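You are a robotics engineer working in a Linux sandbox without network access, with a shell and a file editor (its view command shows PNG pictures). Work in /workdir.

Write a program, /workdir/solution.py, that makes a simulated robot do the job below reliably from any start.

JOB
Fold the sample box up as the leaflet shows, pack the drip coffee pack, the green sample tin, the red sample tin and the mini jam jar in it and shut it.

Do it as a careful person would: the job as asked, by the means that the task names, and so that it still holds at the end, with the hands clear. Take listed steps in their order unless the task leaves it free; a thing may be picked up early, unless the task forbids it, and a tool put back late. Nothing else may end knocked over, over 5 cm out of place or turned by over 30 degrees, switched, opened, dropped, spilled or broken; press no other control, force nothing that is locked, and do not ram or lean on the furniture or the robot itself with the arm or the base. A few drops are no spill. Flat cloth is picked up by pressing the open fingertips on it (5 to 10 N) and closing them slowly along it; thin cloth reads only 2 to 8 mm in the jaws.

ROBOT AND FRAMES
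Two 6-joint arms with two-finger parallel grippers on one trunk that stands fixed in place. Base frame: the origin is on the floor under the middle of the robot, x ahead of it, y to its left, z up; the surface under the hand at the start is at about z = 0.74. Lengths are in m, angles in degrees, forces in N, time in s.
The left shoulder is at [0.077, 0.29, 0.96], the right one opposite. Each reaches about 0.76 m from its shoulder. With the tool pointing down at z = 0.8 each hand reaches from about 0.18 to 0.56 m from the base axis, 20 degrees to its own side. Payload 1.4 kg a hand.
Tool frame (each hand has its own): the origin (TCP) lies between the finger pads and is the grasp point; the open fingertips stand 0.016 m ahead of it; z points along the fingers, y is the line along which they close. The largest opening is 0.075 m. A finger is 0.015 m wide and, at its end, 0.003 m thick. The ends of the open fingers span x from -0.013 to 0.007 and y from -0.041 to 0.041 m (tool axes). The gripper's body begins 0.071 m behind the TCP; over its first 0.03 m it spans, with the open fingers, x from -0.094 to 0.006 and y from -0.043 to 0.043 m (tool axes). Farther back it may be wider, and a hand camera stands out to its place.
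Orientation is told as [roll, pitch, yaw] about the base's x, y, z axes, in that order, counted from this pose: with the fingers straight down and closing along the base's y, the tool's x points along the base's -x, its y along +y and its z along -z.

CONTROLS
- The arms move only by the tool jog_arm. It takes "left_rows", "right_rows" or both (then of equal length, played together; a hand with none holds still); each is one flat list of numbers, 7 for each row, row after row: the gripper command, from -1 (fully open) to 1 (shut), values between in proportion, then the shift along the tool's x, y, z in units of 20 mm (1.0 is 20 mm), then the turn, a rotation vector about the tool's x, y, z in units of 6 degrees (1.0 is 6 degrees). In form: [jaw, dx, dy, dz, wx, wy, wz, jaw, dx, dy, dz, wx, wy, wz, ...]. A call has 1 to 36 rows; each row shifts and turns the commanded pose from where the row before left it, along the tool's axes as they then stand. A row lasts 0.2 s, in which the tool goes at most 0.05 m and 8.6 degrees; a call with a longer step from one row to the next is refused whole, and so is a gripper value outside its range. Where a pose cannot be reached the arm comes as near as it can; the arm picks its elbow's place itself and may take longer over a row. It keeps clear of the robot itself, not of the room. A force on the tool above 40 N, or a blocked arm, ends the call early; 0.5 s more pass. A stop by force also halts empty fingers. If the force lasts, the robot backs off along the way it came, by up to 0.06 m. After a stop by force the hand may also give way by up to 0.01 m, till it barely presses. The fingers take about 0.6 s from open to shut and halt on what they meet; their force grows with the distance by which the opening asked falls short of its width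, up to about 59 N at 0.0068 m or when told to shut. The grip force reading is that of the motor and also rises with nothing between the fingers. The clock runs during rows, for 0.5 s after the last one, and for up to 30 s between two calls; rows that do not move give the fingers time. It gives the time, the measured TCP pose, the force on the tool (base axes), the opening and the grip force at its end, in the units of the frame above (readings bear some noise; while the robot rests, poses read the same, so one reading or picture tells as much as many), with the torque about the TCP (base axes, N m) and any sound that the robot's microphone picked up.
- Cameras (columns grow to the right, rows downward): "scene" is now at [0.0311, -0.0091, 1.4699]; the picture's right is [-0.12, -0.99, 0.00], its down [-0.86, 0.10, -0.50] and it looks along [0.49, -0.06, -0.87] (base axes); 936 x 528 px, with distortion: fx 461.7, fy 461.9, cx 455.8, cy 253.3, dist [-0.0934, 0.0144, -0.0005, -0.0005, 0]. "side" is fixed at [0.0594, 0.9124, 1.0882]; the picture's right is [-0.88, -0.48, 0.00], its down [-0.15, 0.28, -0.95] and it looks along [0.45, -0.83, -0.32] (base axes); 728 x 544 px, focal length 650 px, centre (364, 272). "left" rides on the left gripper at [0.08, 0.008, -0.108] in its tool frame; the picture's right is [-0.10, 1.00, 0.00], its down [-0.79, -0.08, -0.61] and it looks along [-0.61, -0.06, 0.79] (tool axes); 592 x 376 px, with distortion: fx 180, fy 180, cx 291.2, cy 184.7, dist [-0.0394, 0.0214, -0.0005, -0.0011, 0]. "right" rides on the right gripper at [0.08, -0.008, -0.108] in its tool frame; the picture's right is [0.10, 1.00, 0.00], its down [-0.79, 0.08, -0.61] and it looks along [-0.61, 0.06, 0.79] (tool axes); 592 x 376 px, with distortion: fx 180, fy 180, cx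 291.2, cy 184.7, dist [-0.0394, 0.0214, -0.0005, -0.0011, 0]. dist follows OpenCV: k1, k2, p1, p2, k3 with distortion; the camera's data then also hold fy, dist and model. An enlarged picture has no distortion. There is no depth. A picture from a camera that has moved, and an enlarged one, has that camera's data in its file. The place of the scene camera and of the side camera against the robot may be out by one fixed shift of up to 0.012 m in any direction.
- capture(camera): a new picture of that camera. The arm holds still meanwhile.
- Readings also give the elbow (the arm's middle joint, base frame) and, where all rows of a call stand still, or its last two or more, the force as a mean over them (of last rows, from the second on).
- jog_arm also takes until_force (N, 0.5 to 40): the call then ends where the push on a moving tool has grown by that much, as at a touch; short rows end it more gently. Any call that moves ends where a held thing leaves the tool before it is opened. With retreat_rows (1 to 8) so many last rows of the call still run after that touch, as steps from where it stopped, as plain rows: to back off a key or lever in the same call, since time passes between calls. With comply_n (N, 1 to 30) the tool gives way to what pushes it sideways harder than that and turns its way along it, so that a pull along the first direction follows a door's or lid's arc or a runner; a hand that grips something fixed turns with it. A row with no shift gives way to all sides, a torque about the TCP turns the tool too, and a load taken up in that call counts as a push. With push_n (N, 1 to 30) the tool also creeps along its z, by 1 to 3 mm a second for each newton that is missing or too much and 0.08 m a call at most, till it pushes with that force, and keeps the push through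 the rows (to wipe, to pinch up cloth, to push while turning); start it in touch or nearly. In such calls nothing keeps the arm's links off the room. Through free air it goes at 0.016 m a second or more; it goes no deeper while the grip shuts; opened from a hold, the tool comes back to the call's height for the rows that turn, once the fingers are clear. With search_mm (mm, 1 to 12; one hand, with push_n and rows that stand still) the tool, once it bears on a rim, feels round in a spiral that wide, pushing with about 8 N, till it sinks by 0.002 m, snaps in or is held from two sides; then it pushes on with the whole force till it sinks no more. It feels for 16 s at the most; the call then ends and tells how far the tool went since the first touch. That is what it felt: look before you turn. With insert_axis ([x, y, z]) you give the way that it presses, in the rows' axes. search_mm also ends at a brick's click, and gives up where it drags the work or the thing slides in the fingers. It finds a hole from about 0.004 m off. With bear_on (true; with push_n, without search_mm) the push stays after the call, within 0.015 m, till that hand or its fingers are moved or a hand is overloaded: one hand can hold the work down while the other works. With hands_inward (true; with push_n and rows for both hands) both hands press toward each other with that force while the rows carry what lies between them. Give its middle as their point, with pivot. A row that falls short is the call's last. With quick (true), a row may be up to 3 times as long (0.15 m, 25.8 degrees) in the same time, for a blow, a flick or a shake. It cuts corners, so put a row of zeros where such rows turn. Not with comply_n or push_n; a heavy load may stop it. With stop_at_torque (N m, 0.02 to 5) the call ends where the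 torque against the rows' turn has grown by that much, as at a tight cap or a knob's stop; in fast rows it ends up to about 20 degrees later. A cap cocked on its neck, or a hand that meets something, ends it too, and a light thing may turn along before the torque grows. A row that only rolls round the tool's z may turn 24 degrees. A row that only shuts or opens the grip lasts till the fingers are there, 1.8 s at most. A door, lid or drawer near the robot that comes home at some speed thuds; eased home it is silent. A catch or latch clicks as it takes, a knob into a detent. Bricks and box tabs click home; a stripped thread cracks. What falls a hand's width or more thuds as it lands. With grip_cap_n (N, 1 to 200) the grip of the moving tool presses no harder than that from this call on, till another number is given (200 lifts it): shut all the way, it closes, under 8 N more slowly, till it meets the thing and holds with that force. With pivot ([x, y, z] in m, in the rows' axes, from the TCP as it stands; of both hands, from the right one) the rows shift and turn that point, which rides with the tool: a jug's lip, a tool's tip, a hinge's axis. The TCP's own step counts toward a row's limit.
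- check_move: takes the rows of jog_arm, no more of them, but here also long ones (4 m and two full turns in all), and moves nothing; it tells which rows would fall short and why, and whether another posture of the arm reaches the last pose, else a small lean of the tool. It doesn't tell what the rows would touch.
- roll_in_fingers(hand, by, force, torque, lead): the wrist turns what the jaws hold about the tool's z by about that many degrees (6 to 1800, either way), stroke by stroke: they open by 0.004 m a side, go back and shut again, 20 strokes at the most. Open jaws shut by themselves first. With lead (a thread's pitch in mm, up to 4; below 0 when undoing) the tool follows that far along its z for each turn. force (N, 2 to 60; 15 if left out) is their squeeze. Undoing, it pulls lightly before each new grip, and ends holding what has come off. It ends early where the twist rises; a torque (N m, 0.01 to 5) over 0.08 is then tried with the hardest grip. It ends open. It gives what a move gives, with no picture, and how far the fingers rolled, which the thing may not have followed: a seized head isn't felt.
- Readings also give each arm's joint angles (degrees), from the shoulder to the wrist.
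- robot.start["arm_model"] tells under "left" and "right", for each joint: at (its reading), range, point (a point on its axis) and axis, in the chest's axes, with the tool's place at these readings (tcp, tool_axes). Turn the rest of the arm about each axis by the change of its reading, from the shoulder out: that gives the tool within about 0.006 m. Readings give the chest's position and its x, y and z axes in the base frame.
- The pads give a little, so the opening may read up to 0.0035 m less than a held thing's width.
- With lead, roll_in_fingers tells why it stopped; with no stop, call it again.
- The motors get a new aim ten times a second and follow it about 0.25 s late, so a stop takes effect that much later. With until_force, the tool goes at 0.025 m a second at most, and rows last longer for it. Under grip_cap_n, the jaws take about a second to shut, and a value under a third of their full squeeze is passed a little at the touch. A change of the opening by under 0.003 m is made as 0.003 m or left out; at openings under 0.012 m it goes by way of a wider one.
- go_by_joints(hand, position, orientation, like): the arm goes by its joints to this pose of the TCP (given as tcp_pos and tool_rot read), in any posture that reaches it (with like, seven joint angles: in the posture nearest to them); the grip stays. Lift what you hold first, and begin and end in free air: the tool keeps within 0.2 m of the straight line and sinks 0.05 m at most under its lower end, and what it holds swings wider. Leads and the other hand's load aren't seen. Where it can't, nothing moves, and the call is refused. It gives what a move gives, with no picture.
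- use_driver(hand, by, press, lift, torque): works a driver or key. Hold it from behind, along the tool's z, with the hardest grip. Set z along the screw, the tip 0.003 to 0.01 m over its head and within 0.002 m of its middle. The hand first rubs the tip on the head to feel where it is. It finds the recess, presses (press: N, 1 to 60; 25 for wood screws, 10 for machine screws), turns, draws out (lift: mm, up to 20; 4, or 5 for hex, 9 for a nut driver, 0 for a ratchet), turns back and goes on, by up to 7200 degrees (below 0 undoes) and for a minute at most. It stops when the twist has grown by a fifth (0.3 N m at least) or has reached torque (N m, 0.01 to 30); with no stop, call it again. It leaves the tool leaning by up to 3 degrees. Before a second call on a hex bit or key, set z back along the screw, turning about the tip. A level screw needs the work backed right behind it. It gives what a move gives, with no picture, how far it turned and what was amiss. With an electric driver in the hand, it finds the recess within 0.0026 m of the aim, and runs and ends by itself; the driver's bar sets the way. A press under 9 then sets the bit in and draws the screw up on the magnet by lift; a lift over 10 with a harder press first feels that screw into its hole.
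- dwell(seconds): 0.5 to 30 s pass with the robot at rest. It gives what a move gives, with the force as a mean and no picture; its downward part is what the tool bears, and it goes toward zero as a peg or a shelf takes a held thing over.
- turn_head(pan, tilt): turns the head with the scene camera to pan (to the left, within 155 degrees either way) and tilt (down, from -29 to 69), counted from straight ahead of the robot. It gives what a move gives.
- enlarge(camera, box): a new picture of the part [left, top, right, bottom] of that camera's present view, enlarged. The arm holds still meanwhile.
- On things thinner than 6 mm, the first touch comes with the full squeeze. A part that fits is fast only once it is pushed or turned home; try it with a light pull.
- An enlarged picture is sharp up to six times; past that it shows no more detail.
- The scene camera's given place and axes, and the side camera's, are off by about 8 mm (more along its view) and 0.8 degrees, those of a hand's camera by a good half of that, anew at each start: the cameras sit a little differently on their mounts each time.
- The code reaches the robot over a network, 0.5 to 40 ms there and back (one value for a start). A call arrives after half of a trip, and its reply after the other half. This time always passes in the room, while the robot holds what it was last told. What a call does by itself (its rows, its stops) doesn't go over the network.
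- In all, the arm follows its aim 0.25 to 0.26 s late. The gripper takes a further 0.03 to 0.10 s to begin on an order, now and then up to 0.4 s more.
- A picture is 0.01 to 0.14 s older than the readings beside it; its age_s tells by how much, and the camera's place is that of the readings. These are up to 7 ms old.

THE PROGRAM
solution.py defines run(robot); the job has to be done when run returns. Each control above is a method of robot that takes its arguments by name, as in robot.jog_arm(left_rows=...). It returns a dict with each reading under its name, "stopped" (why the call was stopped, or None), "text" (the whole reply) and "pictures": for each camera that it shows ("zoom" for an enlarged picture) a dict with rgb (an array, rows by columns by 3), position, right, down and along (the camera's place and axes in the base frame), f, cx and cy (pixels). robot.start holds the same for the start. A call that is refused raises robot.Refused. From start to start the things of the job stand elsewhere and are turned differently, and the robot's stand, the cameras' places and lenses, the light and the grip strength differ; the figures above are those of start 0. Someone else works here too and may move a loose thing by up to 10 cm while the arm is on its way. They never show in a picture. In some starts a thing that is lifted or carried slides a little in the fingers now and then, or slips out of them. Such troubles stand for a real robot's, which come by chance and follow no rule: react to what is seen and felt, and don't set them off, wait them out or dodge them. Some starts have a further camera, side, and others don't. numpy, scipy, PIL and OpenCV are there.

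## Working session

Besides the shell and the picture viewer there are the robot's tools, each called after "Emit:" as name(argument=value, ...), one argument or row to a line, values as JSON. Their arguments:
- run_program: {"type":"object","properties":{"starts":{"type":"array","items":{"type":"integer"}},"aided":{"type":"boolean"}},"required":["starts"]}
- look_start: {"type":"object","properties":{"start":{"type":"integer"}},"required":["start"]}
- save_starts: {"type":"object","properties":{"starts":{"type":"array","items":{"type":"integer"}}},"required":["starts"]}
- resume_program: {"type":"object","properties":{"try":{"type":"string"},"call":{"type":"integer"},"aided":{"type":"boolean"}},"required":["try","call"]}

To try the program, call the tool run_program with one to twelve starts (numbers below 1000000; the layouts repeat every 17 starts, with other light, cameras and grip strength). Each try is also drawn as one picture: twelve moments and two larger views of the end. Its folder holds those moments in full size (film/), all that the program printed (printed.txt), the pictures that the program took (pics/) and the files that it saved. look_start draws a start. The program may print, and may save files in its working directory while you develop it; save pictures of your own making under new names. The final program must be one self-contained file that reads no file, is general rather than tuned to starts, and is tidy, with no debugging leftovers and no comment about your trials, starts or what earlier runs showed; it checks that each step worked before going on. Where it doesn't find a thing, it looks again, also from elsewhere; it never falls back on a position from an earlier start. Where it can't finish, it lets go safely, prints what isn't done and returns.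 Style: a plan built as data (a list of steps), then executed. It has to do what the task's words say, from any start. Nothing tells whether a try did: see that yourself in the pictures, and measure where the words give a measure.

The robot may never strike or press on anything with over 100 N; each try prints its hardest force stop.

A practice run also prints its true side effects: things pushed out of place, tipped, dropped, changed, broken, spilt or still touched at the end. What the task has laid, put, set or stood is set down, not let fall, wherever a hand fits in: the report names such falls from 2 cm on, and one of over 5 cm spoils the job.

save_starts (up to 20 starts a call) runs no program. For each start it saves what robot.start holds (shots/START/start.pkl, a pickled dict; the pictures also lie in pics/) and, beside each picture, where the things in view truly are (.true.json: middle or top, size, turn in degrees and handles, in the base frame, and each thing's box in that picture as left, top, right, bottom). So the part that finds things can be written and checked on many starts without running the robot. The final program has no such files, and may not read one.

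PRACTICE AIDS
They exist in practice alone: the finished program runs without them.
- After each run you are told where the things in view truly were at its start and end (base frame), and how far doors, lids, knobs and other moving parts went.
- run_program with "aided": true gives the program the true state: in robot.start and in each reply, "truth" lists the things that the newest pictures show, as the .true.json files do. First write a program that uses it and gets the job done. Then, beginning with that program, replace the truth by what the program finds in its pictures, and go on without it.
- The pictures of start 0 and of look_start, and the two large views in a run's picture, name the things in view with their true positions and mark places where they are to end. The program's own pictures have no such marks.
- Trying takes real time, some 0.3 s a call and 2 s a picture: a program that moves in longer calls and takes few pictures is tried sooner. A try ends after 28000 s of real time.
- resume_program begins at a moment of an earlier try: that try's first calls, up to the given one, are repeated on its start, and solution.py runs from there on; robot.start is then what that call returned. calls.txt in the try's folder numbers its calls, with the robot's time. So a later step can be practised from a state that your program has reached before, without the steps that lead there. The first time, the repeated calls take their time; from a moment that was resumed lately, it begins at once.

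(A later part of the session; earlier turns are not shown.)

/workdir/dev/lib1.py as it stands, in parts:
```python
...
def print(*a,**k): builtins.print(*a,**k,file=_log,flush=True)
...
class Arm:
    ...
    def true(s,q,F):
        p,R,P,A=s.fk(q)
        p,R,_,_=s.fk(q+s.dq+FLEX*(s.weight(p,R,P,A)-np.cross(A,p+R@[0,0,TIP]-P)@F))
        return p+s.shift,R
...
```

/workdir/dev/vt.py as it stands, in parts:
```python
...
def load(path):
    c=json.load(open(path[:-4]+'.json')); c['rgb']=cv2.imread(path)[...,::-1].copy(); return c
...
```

```bash
cd /workdir; r=066; for k in 1 2 3 4 5 6; do d=$(ls -d runs/${r}_*); echo "### $d"; sed -n '/^def run/,$p' $d/solution.py; cat $d/log.txt | grep -v '^jump' | cut -c1-130 | head -40; r=$(head -1 $d/log.txt | sed 's/.*runs\/\([0-9]*\)_.*/\1/'); done 2>&1 | head -150
```

```text
### runs/066_start12
def run(robot):
    b=Rig(robot,'/workdir/runs/021_start12/cal.pkl')
    f=Front(b); f.latch()
resumed /workdir/runs/065_start12/rec.pkl (0.0, 19)
282 open [-30.  26.] [ 2. 25.] [-1.  3.] 32 1  t0 L=90 R=90 LFe=90 RFe=90 F=88 T=94 I=51 [0. 0.]
284 down [-31.  20.] [ 1. 20.] [-2. 14.] 32 2  t0 L=90 R=90 LFe=90 RFe=90 F=89 T=95 I=53 [0. 0.]
286 shut [-16.  18.] [ 2. 17.] [-1. 11.] 18 17  t0 L=89 R=89 LFe=90 RFe=90 F=89 T=81 I=86 [0. 0.]
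288 roll 6 [-11.  18.] [ 2. 16.] [-1. 10.] 13 18  t0 L=88 R=88 LFe=90 RFe=90 F=89 T=72 I=101 [0. 0.]
290 roll 12 [-12.  18.] [ 2. 15.] [-1.  9.] 15 20  t0 L=88 R=88 LFe=90 RFe=90 F=89 T=70 I=102 [0. 0.]
292 roll 0 [-12.  16.] [ 1. 16.] [-2. 10.] 13 16  t0 L=88 R=88 LFe=90 RFe=90 F=89 T=71 I=102 [0. 0.]
294 roll -8 [-9. 16.] [ 2. 17.] [-1. 11.] 11 17  t0 L=88 R=88 LFe=90 RFe=90 F=90 T=70 I=110 [0. 0.]
295 open [-19.   7.] [10.  8.] [7. 2.] 30 0  t0 L=88 R=88 LFe=90 RFe=90 F=90 T=70 I=109 [0. 0.]
### runs/065_start12
def run(robot):
    b=Rig(robot,'/workdir/runs/021_start12/cal.pkl')
    f=Front(b); f.under(); f.sweep(); f.capture()
resumed /workdir/runs/064_start12/rec.pkl (0.0, 0)
264 near [106.  16.] [106.  16.] [1. 1.] 0 44  t0 L=78 R=79 LFe=63 RFe=61 F=0 T=26 I=6 [0. 0.]
265 touch [93. 16.] [93. 16.] [1. 1.] 0 44  t0 L=78 R=79 LFe=63 RFe=61 F=0 T=26 I=6 [0. 0.]
266 10,52 [71. 48.] [71. 48.] [-4.  2.] 0 43  t0 L=78 R=79 LFe=63 RFe=61 F=14 T=41 I=9 [0. 0.]
267 22,56 [60. 61.] [70. 50.] [-1. -1.] 15 0  t0 L=78 R=78 LFe=63 RFe=61 F=25 T=42 I=10 [ 3. -2.]
269 35,65 [42. 72.] [68. 43.] [ 4. -3.] 40 0  t0 L=75 R=74 LFe=65 RFe=63 F=34 T=52 I=13 [ 4. -1.]
269 46,72 [21. 77.] [48. 42.] [ 4. -3.] 45 0  t0 L=71 R=70 LFe=69 RFe=67 F=44 T=58 I=14 [1. 1.]
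270 55,72 psi63 w54 [ 1. 82.] [27. 34.] [-1.  1.] 55 0  t0 L=69 R=69 LFe=76 RFe=75 F=58 T=57 I=14 [-2.  4.]
271 65,62 psi61 w55 [-7. 86.] [19. 38.] [-2.  1.] 55 0  t0 L=69 R=69 LFe=80 RFe=80 F=68 T=50 I=12 [-2.  3.]
272 74,56 psi58 w57 [-17.  90.] [13. 41.] [-3.  2.] 58 0  t0 L=69 R=69 LFe=84 RFe=84 F=76 T=45 I=11 [0. 3.]
273 74,56 psi58 w57 [-17.  91.] [13. 42.] [-3.  2.] 58 0  t0 L=69 R=69 LFe=84 RFe=84 F=76 T=45 I=11 [3. 1.]
274 80,58 psi51 w58 [-26.  88.] [ 9. 42.] [-2.  3.] 58 0  t0 L=69 R=69 LFe=92 RFe=92 F=82 T=45 I=11 [ 5. -1.]
275 80,58 psi51 w58 [-26.  88.] [ 9. 42.] [-2.  2.] 58 0  t0 L=69 R=69 LFe=92 RFe=92 F=82 T=45 I=11 [ 7. -3.]
276 80,74 psi39 w57 [-36.  78.] [ 8. 39.] [-3.  1.] 58 1  t0 L=75 R=76 LFe=98 RFe=97 F=83 T=55 I=16 [ 8. -5.]
277 80,88 psi28 w50 [-35.  69.] [ 8. 43.] [-3.  4.] 50 2  t0 L=78 R=80 LFe=101 RFe=98 F=85 T=59 I=18 [10. -5.]
278 81,97 psi20 w39 [-32.  60.] [ 5. 45.] [-6.  3.] 40 3  t0 L=82 R=83 LFe=104 RFe=99 F=88 T=61 I=25 [10. -7.]
279 83,106 w28 [-19.  38.] [ 8. 34.] [  1. -12.] 28 2  t0 L=90 R=90 LFe=90 RFe=90 F=88 T=98 I=46 [ 5. -3.]
280 85,118 w24 [-18.  29.] [ 7. 27.] [  1. -18.] 24 2  t0 L=90 R=90 LFe=90 RFe=90 F=89 T=97 I=62 [4. 7.]
281 86,132 w21 [-20.  24.] [ 2. 23.] [ -3. -20.] 22 2  t0 L=90 R=90 LFe=90 RFe=90 F=89 T=96 I=63 [1. 8.]
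282 88,146 w20 [-19.  23.] [ 1. 22.] [ -2. -16.] 21 6  t0 L=90 R=90 LFe=90 RFe=90 F=89 T=96 I=64 [1. 8.]
284 89,160 w18 [-19.  22.] [ 1. 22.] [ -3. -10.] 20 26  t0 L=90 R=90 LFe=90 RFe=90 F=89 T=95 I=66 [1. 8.]
284 90,174 w14 [-19.  22.] [ 0. 22.] [-7.  1.] 20 56  t0 L=89 R=89 LFe=90 RFe=90 F=89 T=92 I=69 [2. 7.]
### runs/064_start12
def run(robot):
    b=Rig(robot,'/workdir/runs/021_start12/cal.pkl')
    f=Front(b); f.under(); f.sweep(); f.capture()
resumed /workdir/runs/063_start12/rec.pkl (0.0, 0)
264 near [106.  16.] [106.  16.] [1. 1.] 0 44  t0 L=78 R=79 LFe=63 RFe=61 F=0 T=26 I=6 [0. 0.]
265 touch [93. 16.] [93. 16.] [1. 1.] 0 44  t0 L=78 R=79 LFe=63 RFe=61 F=0 T=26 I=6 [0. 0.]
266 10,52 [71. 48.] [71. 48.] [-4.  2.] 0 43  t0 L=78 R=79 LFe=63 RFe=61 F=14 T=41 I=9 [0. 0.]
267 22,56 [60. 61.] [70. 50.] [-1. -1.] 15 0  t0 L=78 R=78 LFe=63 RFe=61 F=25 T=42 I=10 [ 3. -2.]
268 35,65 [42. 72.] [68. 43.] [ 4. -3.] 40 0  t0 L=75 R=74 LFe=65 RFe=63 F=34 T=52 I=13 [ 4. -1.]
269 46,72 [20. 77.] [47. 42.] [ 3. -3.] 45 0  t0 L=71 R=70 LFe=69 RFe=67 F=44 T=59 I=15 [1. 1.]
270 55,72 psi63 w54 [ 0. 82.] [26. 33.] [-2.  0.] 55 0  t0 L=69 R=69 LFe=76 RFe=76 F=59 T=58 I=14 [-2.  4.]
271 65,62 psi61 w55 [-6. 86.] [20. 38.] [-1.  0.] 55 0  t0 L=69 R=69 LFe=80 RFe=80 F=68 T=50 I=12 [-0.  3.]
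272 74,56 psi58 w57 [-16.  90.] [14. 41.] [-1.  2.] 58 0  t0 L=69 R=69 LFe=83 RFe=83 F=74 T=47 I=11 [1. 3.]
273 80,58 psi51 w58 [-27.  88.] [ 9. 42.] [-2.  3.] 58 1  t0 L=69 R=69 LFe=93 RFe=93 F=82 T=46 I=11 [2. 1.]
274 80,58 psi51 w58 [-27.  88.] [ 9. 42.] [-2.  2.] 58 1  t0 L=69 R=69 LFe=93 RFe=93 F=82 T=46 I=11 [ 4. -1.]
275 80,74 psi39 w57 [-36.  78.] [ 8. 40.] [-3.  2.] 58 1  t0 L=74 R=75 LFe=98 RFe=97 F=83 T=55 I=15 [ 6. -3.]
276 80,90 psi26 w55 [-41.  69.] [ 7. 42.] [-4.  4.] 55 2  t0 L=78 R=79 LFe=105 RFe=103 F=87 T=59 I=19 [ 9. -4.]
277 80,90 psi26 w55 [-41.  68.] [ 7. 41.] [-4.  3.] 55 2  t0 L=79 R=80 LFe=106 RFe=103 F=87 T=59 I=20 [12. -8.]
278 80,105 psi14 w52 [-35.  36.] [16. 21.] [  5. -16.] 53 2  t0 L=87 R=87 LFe=89 RFe=89 F=85 T=62 I=65 [ 15. -11.]
279 80,105 psi14 w52 [-21.  29.] [31. 18.] [ 20. -19.] 53 2  t0 L=88 R=88 LFe=89 RFe=89 F=88 T=58 I=97 [11.  3.]
280 82,120 psi6 w48 [-17.  27.] [30. 28.] [22. -5.] 48 2  t0 L=88 R=88 LFe=90 RFe=90 F=89 T=63 I=102 [-6. 19.]
280 82,120 psi6 w48 [-19.  18.] [28. 19.] [ 20. -13.] 48 1  t0 L=88 R=88 LFe=90 RFe=90 F=89 T=65 I=103 [-14.  13.]
282 85,130 w41 [-37.  17.] [ 3. 16.] [ -1. -14.] 41 0  t0 L=88 R=88 LFe=89 RFe=89 F=87 T=56 I=90 [-15.  12.]
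282 85,130 w41 [-35.  13.] [ 5. 11.] [  1. -17.] 41 1  t0 L=88 R=88 LFe=89 RFe=89 F=87 T=56 I=91 [-7. 12.]
284 87,143 w34 [-32.  12.] [ 2. 11.] [ -1. -11.] 34 2  t0 L=88 R=88 LFe=89 RFe=89 F=88 T=54 I=95 [-4. 14.]
284 87,143 w34 [-32.  12.] [ 2. 11.] [ -0. -11.] 34 2  t0 L=88 R=88 LFe=89 RFe=89 F=88 T=54 I=95 [-2. 14.]
   !! stopped in row 1 (right hand): the held thing left the tool; the commanded pose is now the measured 
286 89,158 w25 [-23.  14.] [ 1. 14.] [-0. -4.] 25 2  t0 L=88 R=88 LFe=90 RFe=90 F=89 T=55 I=106 [-1. 14.]
286 89,158 w25 [-17.  15.] [ 7. 15.] [ 5. -2.] 25 2  t0 L=88 R=88 LFe=90 RFe=90 F=89 T=55 I=106 [-1. 13.]
287 90,176 w14 [-7. 17.] [ 5. 17.] [5. 1.] 12 3  t1 L=88 R=88 LFe=90 RFe=90 F=90 T=60 I=116 [-4. 13.]
288 90,176 w14 [-8. 17.] [ 4. 17.] [4. 1.] 12 3  t1 L=88 R=88 LFe=90 RFe=90 F=90 T=60 I=116 [-8. 10.]
### runs/063_start12
def run(robot):
    b=Rig(robot,'/workdir/runs/021_start12/cal.pkl')
    f=Front(b); f.under(); f.sweep(); f.capture()
resumed /workdir/runs/062_start12/rec.pkl (0.0, 0)
264 near [107.  16.] [107.  16.] [2. 1.] 0 44  t0 L=78 R=79 LFe=63 RFe=61 F=0 T=26 I=6 [0. 0.]
265 touch [93. 17.] [93. 17.] [1. 2.] 0 44  t0 L=78 R=79 LFe=63 RFe=61 F=0 T=26 I=6 [0. 0.]
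266 10,52 [71. 48.] [71. 48.] [-4.  2.] 0 43  t0 L=78 R=79 LFe=63 RFe=61 F=14 T=41 I=9 [0. 0.]
267 22,56 [60. 63.] [70. 51.] [-1.  0.] 15 0  t0 L=78 R=78 LFe=63 RFe=61 F=25 T=43 I=10 [ 3. -2.]
268 35,65 [41. 73.] [67. 43.] [ 3. -3.] 40 0  t0 L=76 R=74 LFe=65 RFe=63 F=33 T=53 I=13 [ 4. -2.]
269 46,72 [21. 77.] [48. 41.] [ 4. -3.] 45 0  t0 L=72 R=71 LFe=68 RFe=66 F=41 T=62 I=15 [1. 0.]
270 46,72 [18. 78.] [45. 42.] [ 1. -3.] 45 0  t0 L=72 R=70 LFe=68 RFe=67 F=43 T=62 I=15 [-2.  3.]
271 55,72 psi64 w53 [ 1. 81.] [25. 35.] [-1.  1.] 53 0  t0 L=69 R=68 LFe=75 RFe=74 F=57 T=60 I=14 [-3.  5.]
272 65,62 psi62 w54 [-7. 86.] [18. 39.] [-2.  1.] 53 2  t0 L=69 R=68 LFe=80 RFe=80 F=67 T=52 I=12 [-2.  5.]
273 75,56 psi58 w56 [-18.  89.] [11. 41.] [-2.  1.] 56 1  t0 L=69 R=68 LFe=86 RFe=86 F=78 T=45 I=10 [0. 4.]
274 83,56 psi51 w56 [-31.  86.] [ 4. 42.] [-3.  1.] 56 2  t0 L=69 R=69 LFe=101 RFe=101 F=89 T=41 I=9 [2. 3.]
275 83,72 psi38 w55 [-38.  77.] [ 5. 41.] [-3.  1.] 56 1  t0 L=74 R=74 LFe=106 RFe=106 F=89 T=52 I=13 [5. 1.]
276 83,88 psi26 w53 [-43.  68.] [ 5. 43.] [-2.  5.] 53 2  t0 L=78 R=79 LFe=111 RFe=109 F=91 T=58 I=16 [8. 0.]
277 83,88 psi26 w53 [-43.  66.] [ 4. 41.] [-3.  3.] 53 2  t0 L=79 R=80 LFe=112 RFe=111 F=92 T=58 I=16 [10. -4.]
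278 83,102 psi14 w51 [-46.  62.] [ 2. 46.] [-5.  8.] 51 2  t0 L=81 R=82 LFe=115 RFe=113 F=93 T=60 I=20 [12. -6.]
279 83,102 psi14 w51 [-47.  60.] [ 1. 43.] [-5.  6.] 51 2  t0 L=82 R=82 LFe=115 RFe=113 F=93 T=57 I=26 [ 15. -13.]
280 84,116 psi5 w47 [-45.  53.] [ 3. 45.] [-3. 10.] 48 2  t0 L=85 R=85 LFe=112 RFe=110 F=92 T=59 I=35 [ 15. -13.]
280 84,116 psi5 w47 [-46.  52.] [ 2. 45.] [-4. 10.] 48 1  t0 L=86 R=86 LFe=111 RFe=110 F=92 T=57 I=39 [ 12. -16.]
### runs/062_start12
def run(robot):
    b=Rig(robot,'/workdir/runs/021_start12/cal.pkl')
    f=Front(b); f.under(); f.sweep(); f.capture()
resumed /workdir/runs/061_start12/rec.pkl (0.0, 0)
264 near [107.  16.] [107.  16.] [2. 1.] 0 44  t0 L=78 R=79 LFe=63 RFe=61 F=0 T=26 I=6 [0. 0.]
265 touch [93. 17.] [93. 17.] [1. 2.] 0 44  t0 L=78 R=79 LFe=63 RFe=61 F=0 T=26 I=6 [0. 0.]
266 10,52 [71. 48.] [71. 48.] [-4.  2.] 0 43  t0 L=78 R=79 LFe=63 RFe=61 F=14 T=41 I=9 [0. 0.]
268 22,56 [60. 63.] [70. 52.] [-1.  1.] 15 0  t0 L=78 R=78 LFe=63 RFe=61 F=25 T=43 I=10 [ 3. -2.]
269 35,65 [40. 74.] [66. 45.] [ 2. -1.] 40 0  t0 L=75 R=74 LFe=65 RFe=63 F=34 T=53 I=13 [ 4. -3.]
270 46,74 [18. 75.] [58. 38.] [ 2. -5.] 55 0  t0 L=74 R=73 LFe=66 RFe=64 F=35 T=74 I=15 [ 2. -2.]
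270 46,74 [18. 76.] [58. 39.] [ 2. -4.] 55 0  t0 L=74 R=73 LFe=66 RFe=64 F=35 T=74 I=15 [0. 2.]
271 55,84 [-0. 75.] [60. 41.] [ 4. -1.] 70 0  t0 L=74 R=73 LFe=73 RFe=73 F=44 T=81 I=15 [-1.  6.]
273 (-12,70) [-4. 73.] [63. 56.] [8. 3.] 70 0  t0 L=74 R=75 LFe=75 RFe=75 F=45 T=83 I=15 [-0.  7.]
274 (-12,70) [-4. 73.] [63. 56.] [8. 3.] 70 0  t0 L=74 R=75 LFe=76 RFe=75 F=45 T=83 I=15 [-0.  4.]
274 (-19,61) [-18.  69.] [50. 58.] [1. 8.] 70 0  t0 L=75 R=75 LFe=93 RFe=93 F=55 T=85 I=15 [0. 1.]
275 (-19,61) [-22.  67.] [47. 55.] [-3.  6.] 70 1  t0 L=76 R=77 LFe=100 RFe=99 F=59 T=86 I=15 [ 0. -5.]
277 (-25,54) [-40.  51.] [26. 43.] [-15.  -3.] 67 2  t0 L=92 R=90 LFe=124 RFe=89 F=76 T=92 I=15 [ -0. -10.]
278 (-31,48) [-41.  51.] [19. 45.] [-10.   3.] 60 1  t0 L=92 R=90 LFe=124 RFe=89 F=76 T=91 I=16 [ 0. -8.]
279 (-31,48) [-42.  51.] [18. 45.] [-11.   3.] 60 0  t0 L=92 R=90 LFe=124 RFe=89 F=76 T=91 I=16 [  0. -11.]
279 (-34,42) [-42.  51.] [ 9. 46.] [-8.  9.] 52 10  t0 L=92 R=90 LFe=124 RFe=89 F=76 T=91 I=17 [  0. -14.]
280 (-34,42) [-42.  51.] [ 9. 46.] [-8.  9.] 52 10  t0 L=92 R=90 LFe=124 RFe=89 F=76 T=91 I=17 [ -0. -15.]
### runs/061_start12
def run(robot):
    b=Rig(robot,'/workdir/runs/021_start12/cal.pkl')
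    f=Front(b); f.under(); f.sweep(); f.capture()
resumed /workdir/runs/060_start12/rec.pkl (0.0, 0)
264 near [106.  16.] [106.  16.] [1. 1.] 0 44  t0 L=78 R=79 LFe=63 RFe=61 F=0 T=26 I=6 [0. 0.]
265 touch [93. 16.] [93. 16.] [1. 1.] 0 44  t0 L=78 R=79 LFe=63 RFe=61 F=0 T=26 I=6 [0. 0.]
266 10,52 [71. 48.] [71. 48.] [-4.  3.] 0 43  t0 L=78 R=79 LFe=63 RFe=61 F=14 T=40 I=9 [0. 0.]
267 22,56 [60. 61.] [70. 50.] [-1. -1.] 15 0  t0 L=78 R=78 LFe=63 RFe=61 F=25 T=42 I=10 [ 3. -2.]
268 35,65 [40. 72.] [66. 43.] [ 2. -3.] 40 0  t0 L=75 R=74 LFe=65 RFe=64 F=34 T=53 I=13 [ 4. -2.]
269 48,73 [18. 78.] [56. 39.] [ 3. -2.] 55 0  t0 L=72 R=70 LFe=68 RFe=67 F=43 T=63 I=15 [2. 1.]
270 60,79 [-5. 76.] [46. 37.] [ 1. -2.] 65 0  t0 L=71 R=71 LFe=77 RFe=77 F=55 T=71 I=15 [-1.  2.]
271 71,82 [-24.  75.] [38. 44.] [-2.  2.] 70 1  t0 L=71 R=72 LFe=96 RFe=95 F=71 T=69 I=14 [-2.  4.]
272 78,87 [-37.  69.] [30. 51.] [-4.  3.] 70 1  t0 L=74 R=75 LFe=113 RFe=113 F=82 T=68 I=14 [-0.  2.]
273 78,87 [-38.  69.] [29. 51.] [-5.  3.] 70 1  t0 L=75 R=75 LFe=115 RFe=114 F=83 T=68 I=14 [ 3. -1.]
274 81,97 [-46.  62.] [15. 49.] [-7.  5.] 62 1  t0 L=80 R=81 LFe=127 RFe=127 F=90 T=69 I=15 [ 8. -4.]
275 81,97 [-47.  60.] [13. 46.] [-9.  4.] 62 2  t0 L=82 R=83 LFe=131 RFe=130 F=93 T=69 I=16 [14. -8.]
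276 83,110 w51 [-47.  55.] [ 4. 44.] [-7. 10.] 52 2  t0 L=87 R=87 LFe=131 RFe=130 F=92 T=73 I=17 [ 22. -11.]
277 83,110 w51 [-47.  55.] [ 3. 44.] [-7. 10.] 51 2  t0 L=88 R=88 LFe=132 RFe=130 F=92 T=74 I=18 [ 24. -17.]
278 85,124 w43 [-45.  52.] [-0. 43.] [-6. 18.] 46 13  t0 L=91 R=91 LFe=134 RFe=132 F=92 T=75 I=20 [ 22. -20.]
278 85,124 w43 [-45.  51.] [-0. 43.] [-7. 17.] 46 13  t0 L=91 R=91 LFe=134 RFe=132 F=92 T=75 I=20 [ 19. -23.]
280 87,140 w35 [-43.  49.] [-1. 43.] [-10.  25.] 42 42  t0 L=92 R=91 LFe=132 RFe=130 F=92 T=54 I=46 [ 16. -25.]
280 87,140 w35 [-43.  50.] [-2. 44.] [-10.  26.] 42 39  t0 L=92 R=92 LFe=131 RFe=130 F=92 T=52 I=49 [ 14. -27.]
282 89,158 w25 [-40.  48.] [-2. 43.] [-17.  30.] 39 59  t0 L=92 R=92 LFe=127 RFe=125 F=92 T=25 I=81 [ 13. -27.]
282 89,158 w25 [-39.  48.] [-1. 43.] [-16.  30.] 38 60  t0 L=92 R=92 LFe=125 RFe=124 F=92 T=17 I=90 [ 14. -27.]
283 90,176 w14 [-37.  47.] [-1. 43.] [-25.  32.] 36 60  t0 L=92 R=92 LFe=123 RFe=122 F=92 T=10 I=98 [ 14. -27.]
284 90,176 w14 [-35.  48.] [-1. 44.] [-23.  32.] 35 59  t0 L=92 R=92 LFe=121 RFe=120 F=92 T=-2 I=111 [ 16. -25.]
```

```bash
cd /workdir; for r in 055 056 057 058 059; do d=$(ls -d runs/${r}_*); echo "### $d"; sed -n '/^def run/,$p' $d/solution.py | tail -n +3; cat $d/log.txt | grep -v '^jump' | cut -c1-110 | head -16; done 2>&1 | head -110
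```

```text
### runs/055_start12
    park(b,'left'); b.cap('scene'); print(b.st())
    ear(b,'RFe'); ear(b,'LFe'); park(b,'right'); ear(b,'RBe'); ear(b,'LBe'); print(b.st())
    rise(b,'left'); b.lost['left']=True
    stroke(b,'I',-0.013,tmax=40); stroke(b,'I',-0.013,tmax=72); rise(b,'left')
    hold(b,'left',(0.01,0.03),rotm(X,-10)@rpy(0,0,0),N=20,w=0.02)
    front(b)
resumed /workdir/runs/028_start12/rec.pkl (0.10000000000002274, 31)
box 0.400 0.180 y2 t0 L=79 R=80 RFe=-1 LBe=-1 RBe=-1
174 near [ 34.2 -20.1  12.9] box 0.400 0.180 y2 t0 R=80 RFe=-1
176 90 [-14.8  31.3  19.9] box 0.367 0.201 y-4 t0 R=80 RFe=2
177 120 [-30.6  31.7  21. ] box 0.367 0.201 y-4 t0 R=80 RFe=2
179 off [28.6 33.3 64.6] box 0.366 0.201 y-5 t0 R=80 RFe=1
182 near [ 34.8 -20.6  12.1] box 0.366 0.201 y-5 t0 L=79 LFe=-1
185 90 [-15.5  37.5  21.9] box 0.403 0.221 y2 t0 L=79 LFe=2
186 120 [-32.6  35.3  23.9] box 0.403 0.221 y2 t0 L=79 LFe=2
188 off [29.8 28.5 66.3] box 0.403 0.221 y2 t0 L=79 LFe=2
194 near [ 34.8 -20.7  15.1] box 0.403 0.221 y2 t0 R=80 RBe=-1
196 90 [-10.2  36.4  10.5] box 0.365 0.200 y5 t0 R=80 RBe=1
197 120 [-24.4  37.3   9.9] box 0.365 0.200 y5 t0 R=80 RBe=1
199 off [26.2 32.2 67. ] box 0.365 0.200 y5 t0 R=80 RBe=1
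202 near [ 36.  -18.8  13.5] box 0.365 0.200 y5 t0 L=79 LBe=-1
204 90 [-5.9 34.8 12.3] box 0.405 0.186 y3 t0 L=79 LBe=2
### runs/056_start12
    rise(b,'left')
    up=hold(b,'left',(0,0.135),rpy(0,0,0),w=0.075,N=20)
    ear(b,'RFe'); ear(b,'LFe')
    up(); up=hold(b,'right',(0,-0.15),rpy(0,-28,90),w=0.075,N=20)
    ear(b,'RBe'); ear(b,'LBe'); up()
    b.go(right=[W([0.3,-0.2,0.9],rpy(0,0,30))]); b.cap('left'); print(b.st())
    H=Hinge(b,'I',-0.015); b.jump('left',W(H.at(0.02,0.09),H.rot(0))); b.cap('left')
    stroke(b,'I',-0.008,phi1=27); rise(b,'left',0.84); print(b.st())
    up=hold(b,'left',(0.03,-0.105),rotm(X,-25)@rpy(0,0,0),N=16,w=0.02)
    f=Front(b); f.under(); f.crease()
resumed /workdir/runs/055_start12/rec.pkl (0.0, 0)
hold [ -3.8 134.6   3.8] [-1.9, -0.6, 17.5]
176 near [ 34.1 -20.4  11.8] box 0.400 0.180 y2 t0 R=80 RFe=-1
178 90 [-1.3 29.2 15.4] box 0.396 0.182 y0 t2 R=85 RFe=76
179 120 [-16.1  28.4  17. ] box 0.396 0.182 y0 t2 R=83 RFe=120
181 off [29.2 32.  63.7] box 0.396 0.181 y0 t0 R=83 RFe=61
183 near [ 33.7 -20.8  15.3] box 0.396 0.181 y0 t0 L=79 LFe=-1
186 90 [-8.6 37.4 18.2] box 0.396 0.181 y0 t1 L=84 LFe=95
187 120 [-24.   34.6  18.9] box 0.396 0.181 y0 t1 L=81 LFe=121
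189 off [30.1 27.4 65.9] box 0.396 0.181 y0 t0 L=81 LFe=61
hold [  -2.8 -152.4    5.9] [2.9, 2.7, 19.5]
198 near [ 35.2 -18.8  12.9] box 0.396 0.181 y0 t0 R=80 RBe=-1
200 90 [-4.1 33.1  9.4] box 0.396 0.181 y0 t0 R=81 RBe=102
202 120 [-19.9  34.1   9.9] box 0.396 0.181 y0 t0 R=78 RBe=129
204 off [27.1 32.3 65.6] box 0.396 0.181 y0 t0 R=76 RBe=65
206 near [ 35.7 -18.5  16.3] box 0.396 0.181 y0 t0 L=78 LBe=-1
### runs/057_start12
    rise(b,'left'); up=hold(b,'right',(0,-0.15),rpy(0,-28,90),w=0.075,N=20)
    ear(b,'RBe'); ear(b,'LBe'); up()
    b.go(right=[W([0.3,-0.2,0.9],rpy(0,0,30))]); b.cap('left'); print(b.st())
    H=Hinge(b,'I',-0.015); b.jump('left',W(H.at(0.02,0.09),H.rot(0))); b.cap('left')
    stroke(b,'I',-0.008,phi1=31); rise(b,'left',0.84); print(b.st())
    if angle(b,'I')<4: return
    up=hold(b,'left',(0.01,0.03),rotm(X,-10)@rpy(0,0,0),N=20,w=0.02)
    f=Front(b); f.under(); f.crease()
resumed /workdir/runs/056_start12/rec.pkl (0.0, 0)
hold [   2.1 -151.5    6.2] [0.0, 2.0, 19.6]
177 near [ 33.2 -21.   13. ] box 0.400 0.180 y2 t0 R=80 RBe=-1
180 90 [-4.4 33.9 10.6] box 0.400 0.180 y2 t0 R=81 RBe=100
181 120 [-19.6  34.7  10.5] box 0.400 0.180 y2 t0 R=80 RBe=127
183 off [26.2 31.4 65.1] box 0.400 0.180 y2 t0 R=76 RBe=65
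185 near [ 34.5 -18.3  15.3] box 0.400 0.180 y2 t0 L=79 LBe=-1
187 90 [-4.6 34.1 11.7] box 0.400 0.180 y2 t0 L=82 LBe=104
189 120 [-20.9  33.8  12.1] box 0.400 0.180 y2 t0 L=78 LBe=131
191 off [27.6 27.7 67.8] box 0.400 0.180 y2 t0 L=74 LBe=67
box 0.400 0.180 y1 t0 L=74 R=76 RFe=-1 LBe=67 RBe=65
202 I press 17 [-15.6   4.1] [58.8  2. ] 25 74.4 0.0 box 0.400 0.180 y1 t0 F=-0 T=-0 I=0
204 shut 71 [-13.4   3.3] [56.5  1.2] 23 70.0 8.8 box 0.400 0.178 y2 t0 F=-0 T=0 I=0
207 roll 43 68 [-10.6   4.8] [42.5 36.2] 20 61.6 6.6 box 0.400 0.178 y2 t0 F=-0 T=26 I=16
210 off [-12.8  11.6] [61.8 16.9] -1 74.8 0.1 box 0.400 0.178 y1 t0 F=0 T=6 I=1
box 0.400 0.178 y1 t0 L=74 R=76 RFe=-1 LBe=67 RBe=65 T=6
### runs/058_start12
    f=Front(b); f.crease(); f.leave(); b.lost['right']=True
    ear(b,'RFe'); ear(b,'LFe'); print(b.st())
    f=Front(b); f.under(); f.sweep()
resumed /workdir/runs/057_start12/rec.pkl (0.0, 32)
223 creased [56. 48.] [56. 48.] [-10.  14.] 0 45  t0 L=74 R=76 LFe=-1 RFe=-1 F=2 T=65 I=15 [0. 0.]
225 left [135.  88.] [135.  88.] [-0. -2.] 0 46  t0 L=74 R=76 LFe=-1 RFe=-1 F=1 T=30 I=4 [0. 0.]
229 near [ 34.8 -19.6  11.3] box 0.402 0.183 y1 t0 R=76 RFe=-1
232 90 [ 7.9  8.5 14.5] box 0.397 0.185 y-1 t0 R=91 RFe=1
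233 120 [-10.7   8.   17.3] box 0.397 0.185 y-1 t0 R=92 RFe=1
235 off [30.6 25.6 65.7] box 0.392 0.182 y-5 t0 R=80 RFe=1
238 near [ 34.  -21.1  13.5] box 0.392 0.182 y-5 t0 L=74 LFe=-1
240 90 [25.4  3.2  7. ] box 0.392 0.182 y-5 t0 L=91 LFe=1
242 120 [22.4  2.   7. ] box 0.392 0.182 y-5 t0 L=92 LFe=1
244 off [29.7 24.1 65.5] box 0.396 0.180 y-2 t0 L=79 LFe=1
box 0.396 0.180 y-2 t0 L=79 R=80 LFe=1 RFe=1 LBe=66 RBe=65 T=27 I=4
246 near [108.  15.] [108.  15.] [2. 1.] 0 46 2 t0 L=79 R=80 LFe=1 RFe=1 F=-0 T=25 I=2 [0. 0.]
247 touch [94. 15.] [94. 15.] [2. 1.] 0 46 2 t0 L=79 R=80 LFe=1 RFe=1 F=0 T=26 I=2 [0. 0.]
249 8,55 [74. 44.] [74. 44.] [-1. -0.] 0 46 2 t0 L=79 R=80 LFe=1 RFe=1 F=2 T=54 I=10 [0. 0.]
249 20,64 [59. 55.] [69. 45.] [ 2. -6.] 15 0 2 t0 L=79 R=80 LFe=1 RFe=1 F=2 T=72 I=13 [1. 0.]
### runs/059_start12
    up=hold(b,'left',(0.01,0.05),rotm(X,-10)@rpy(0,0,0),N=20,w=0.02)
    ear(b,'RFe'); ear(b,'LFe'); up()
    b.go(right=[W([0.3,-0.2,0.9],rpy(0,0,30))]); b.cap('left'); print(b.st())
    H=Hinge(b,'I',-0.01); b.jump('left',W(H.at(0.02,0.09),H.rot(0))); b.cap('left')
    stroke(b,'I',-0.01,phi1=31); rise(b,'left',0.82); print(b.st())
    if angle(b,'I')<4 or b.ang('LFe')<40: return
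    up=hold(b,'left',(-0.005,-0.108),rotm(X,-25)@rpy(0,-10,0),N=20,w=0.0)
    f=Front(b); f.under(); f.crease(); f.leave(); up()
    up=hold(b,'left',(0.01,0.03),rotm(X,-10)@rpy(0,0,0),N=20,w=0.02)
resumed /workdir/runs/057_start12/rec.pkl (0.09999999999999432, 16)
hold [ 9.2 52.9  5.5] [-2.6, -1.3, 19.1]
206 near [ 34.9 -18.8  12. ] box 0.400 0.180 y1 t0 R=76 RFe=-1
208 90 [-9.2 32.7 17.3] box 0.400 0.180 y1 t0 R=79 RFe=95
210 120 [-26.   31.1  17.9] box 0.400 0.180 y1 t0 R=79 RFe=121
```

```bash
cd /workdir; grep -v '^jump' runs/059_start12/log.txt | tail -n +10 | cut -c1-120; python3 - <<'E'
import json,glob
for t in json.load(open(glob.glob('/workdir/shots/12/pics/*scene.true.json')[0]))['things']:
    if 'wall' in t['name'] or 'ear' in t['name'] or 'side' in t['name']: print(t['name'],t.get('size'))
E
```

```text
220 off [28.1 27.  66.5] box 0.400 0.180 y1 t0 L=78 LFe=64
box 0.400 0.180 y1 t0 L=78 R=79 LFe=64 RFe=61 LBe=67 RBe=60
232 I press 17 [-16.3   4. ] [58.1  2. ] 25 74.4 0.0 box 0.400 0.180 y1 t0 F=-0 T=-0 I=0
234 shut 72 [-15.3   3.4] [55.5  1.1] 23 70.8 8.0 box 0.400 0.179 y1 t0 F=-0 T=0 I=0
237 roll 43 68 [-11.5   4.6] [41.7 36.4] 20 62.0 7.4 box 0.400 0.179 y1 t0 F=-0 T=25 I=18
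240 off [-13.   12.3] [61.8 17.3] 0 75.0 0.1 box 0.400 0.179 y1 t0 F=0 T=7 I=3
box 0.400 0.179 y1 t0 L=78 R=79 LFe=64 RFe=61 LBe=67 RBe=60 T=7 I=3
hold [  -3.6 -106.7   12.5] [0.8, -0.7, 16.6]
249 near [113.   4.] [113.   4.] [1. 1.] 0 43  t0 L=78 R=79 LFe=63 RFe=61 F=0 T=7 I=3 [0. 0.]
250 touch [104.   3.] [104.   3.] [ 5. -0.] 0 43  t0 L=78 R=79 LFe=63 RFe=61 F=0 T=7 I=3 [0. 0.]
253 creased [59. 44.] [59. 44.] [-7. 10.] 0 43  t0 L=78 R=79 LFe=63 RFe=61 F=9 T=58 I=17 [0. 0.]
255 left [136.  84.] [136.  84.] [ 1. -6.] 0 44  t0 L=78 R=79 LFe=63 RFe=61 F=0 T=26 I=6 [0. 0.]
hold [10.3 29.8  5.5] [0.5, -0.3, 20.2]
sample box inside [0.146, 0.121]
sample box left front ear None
sample box left side None
sample box front wall None
sample box wall top None
sample box inner wall None
sample box left back ear None
sample box back wall None
sample box right front ear None
sample box right side None
sample box right back ear None
```

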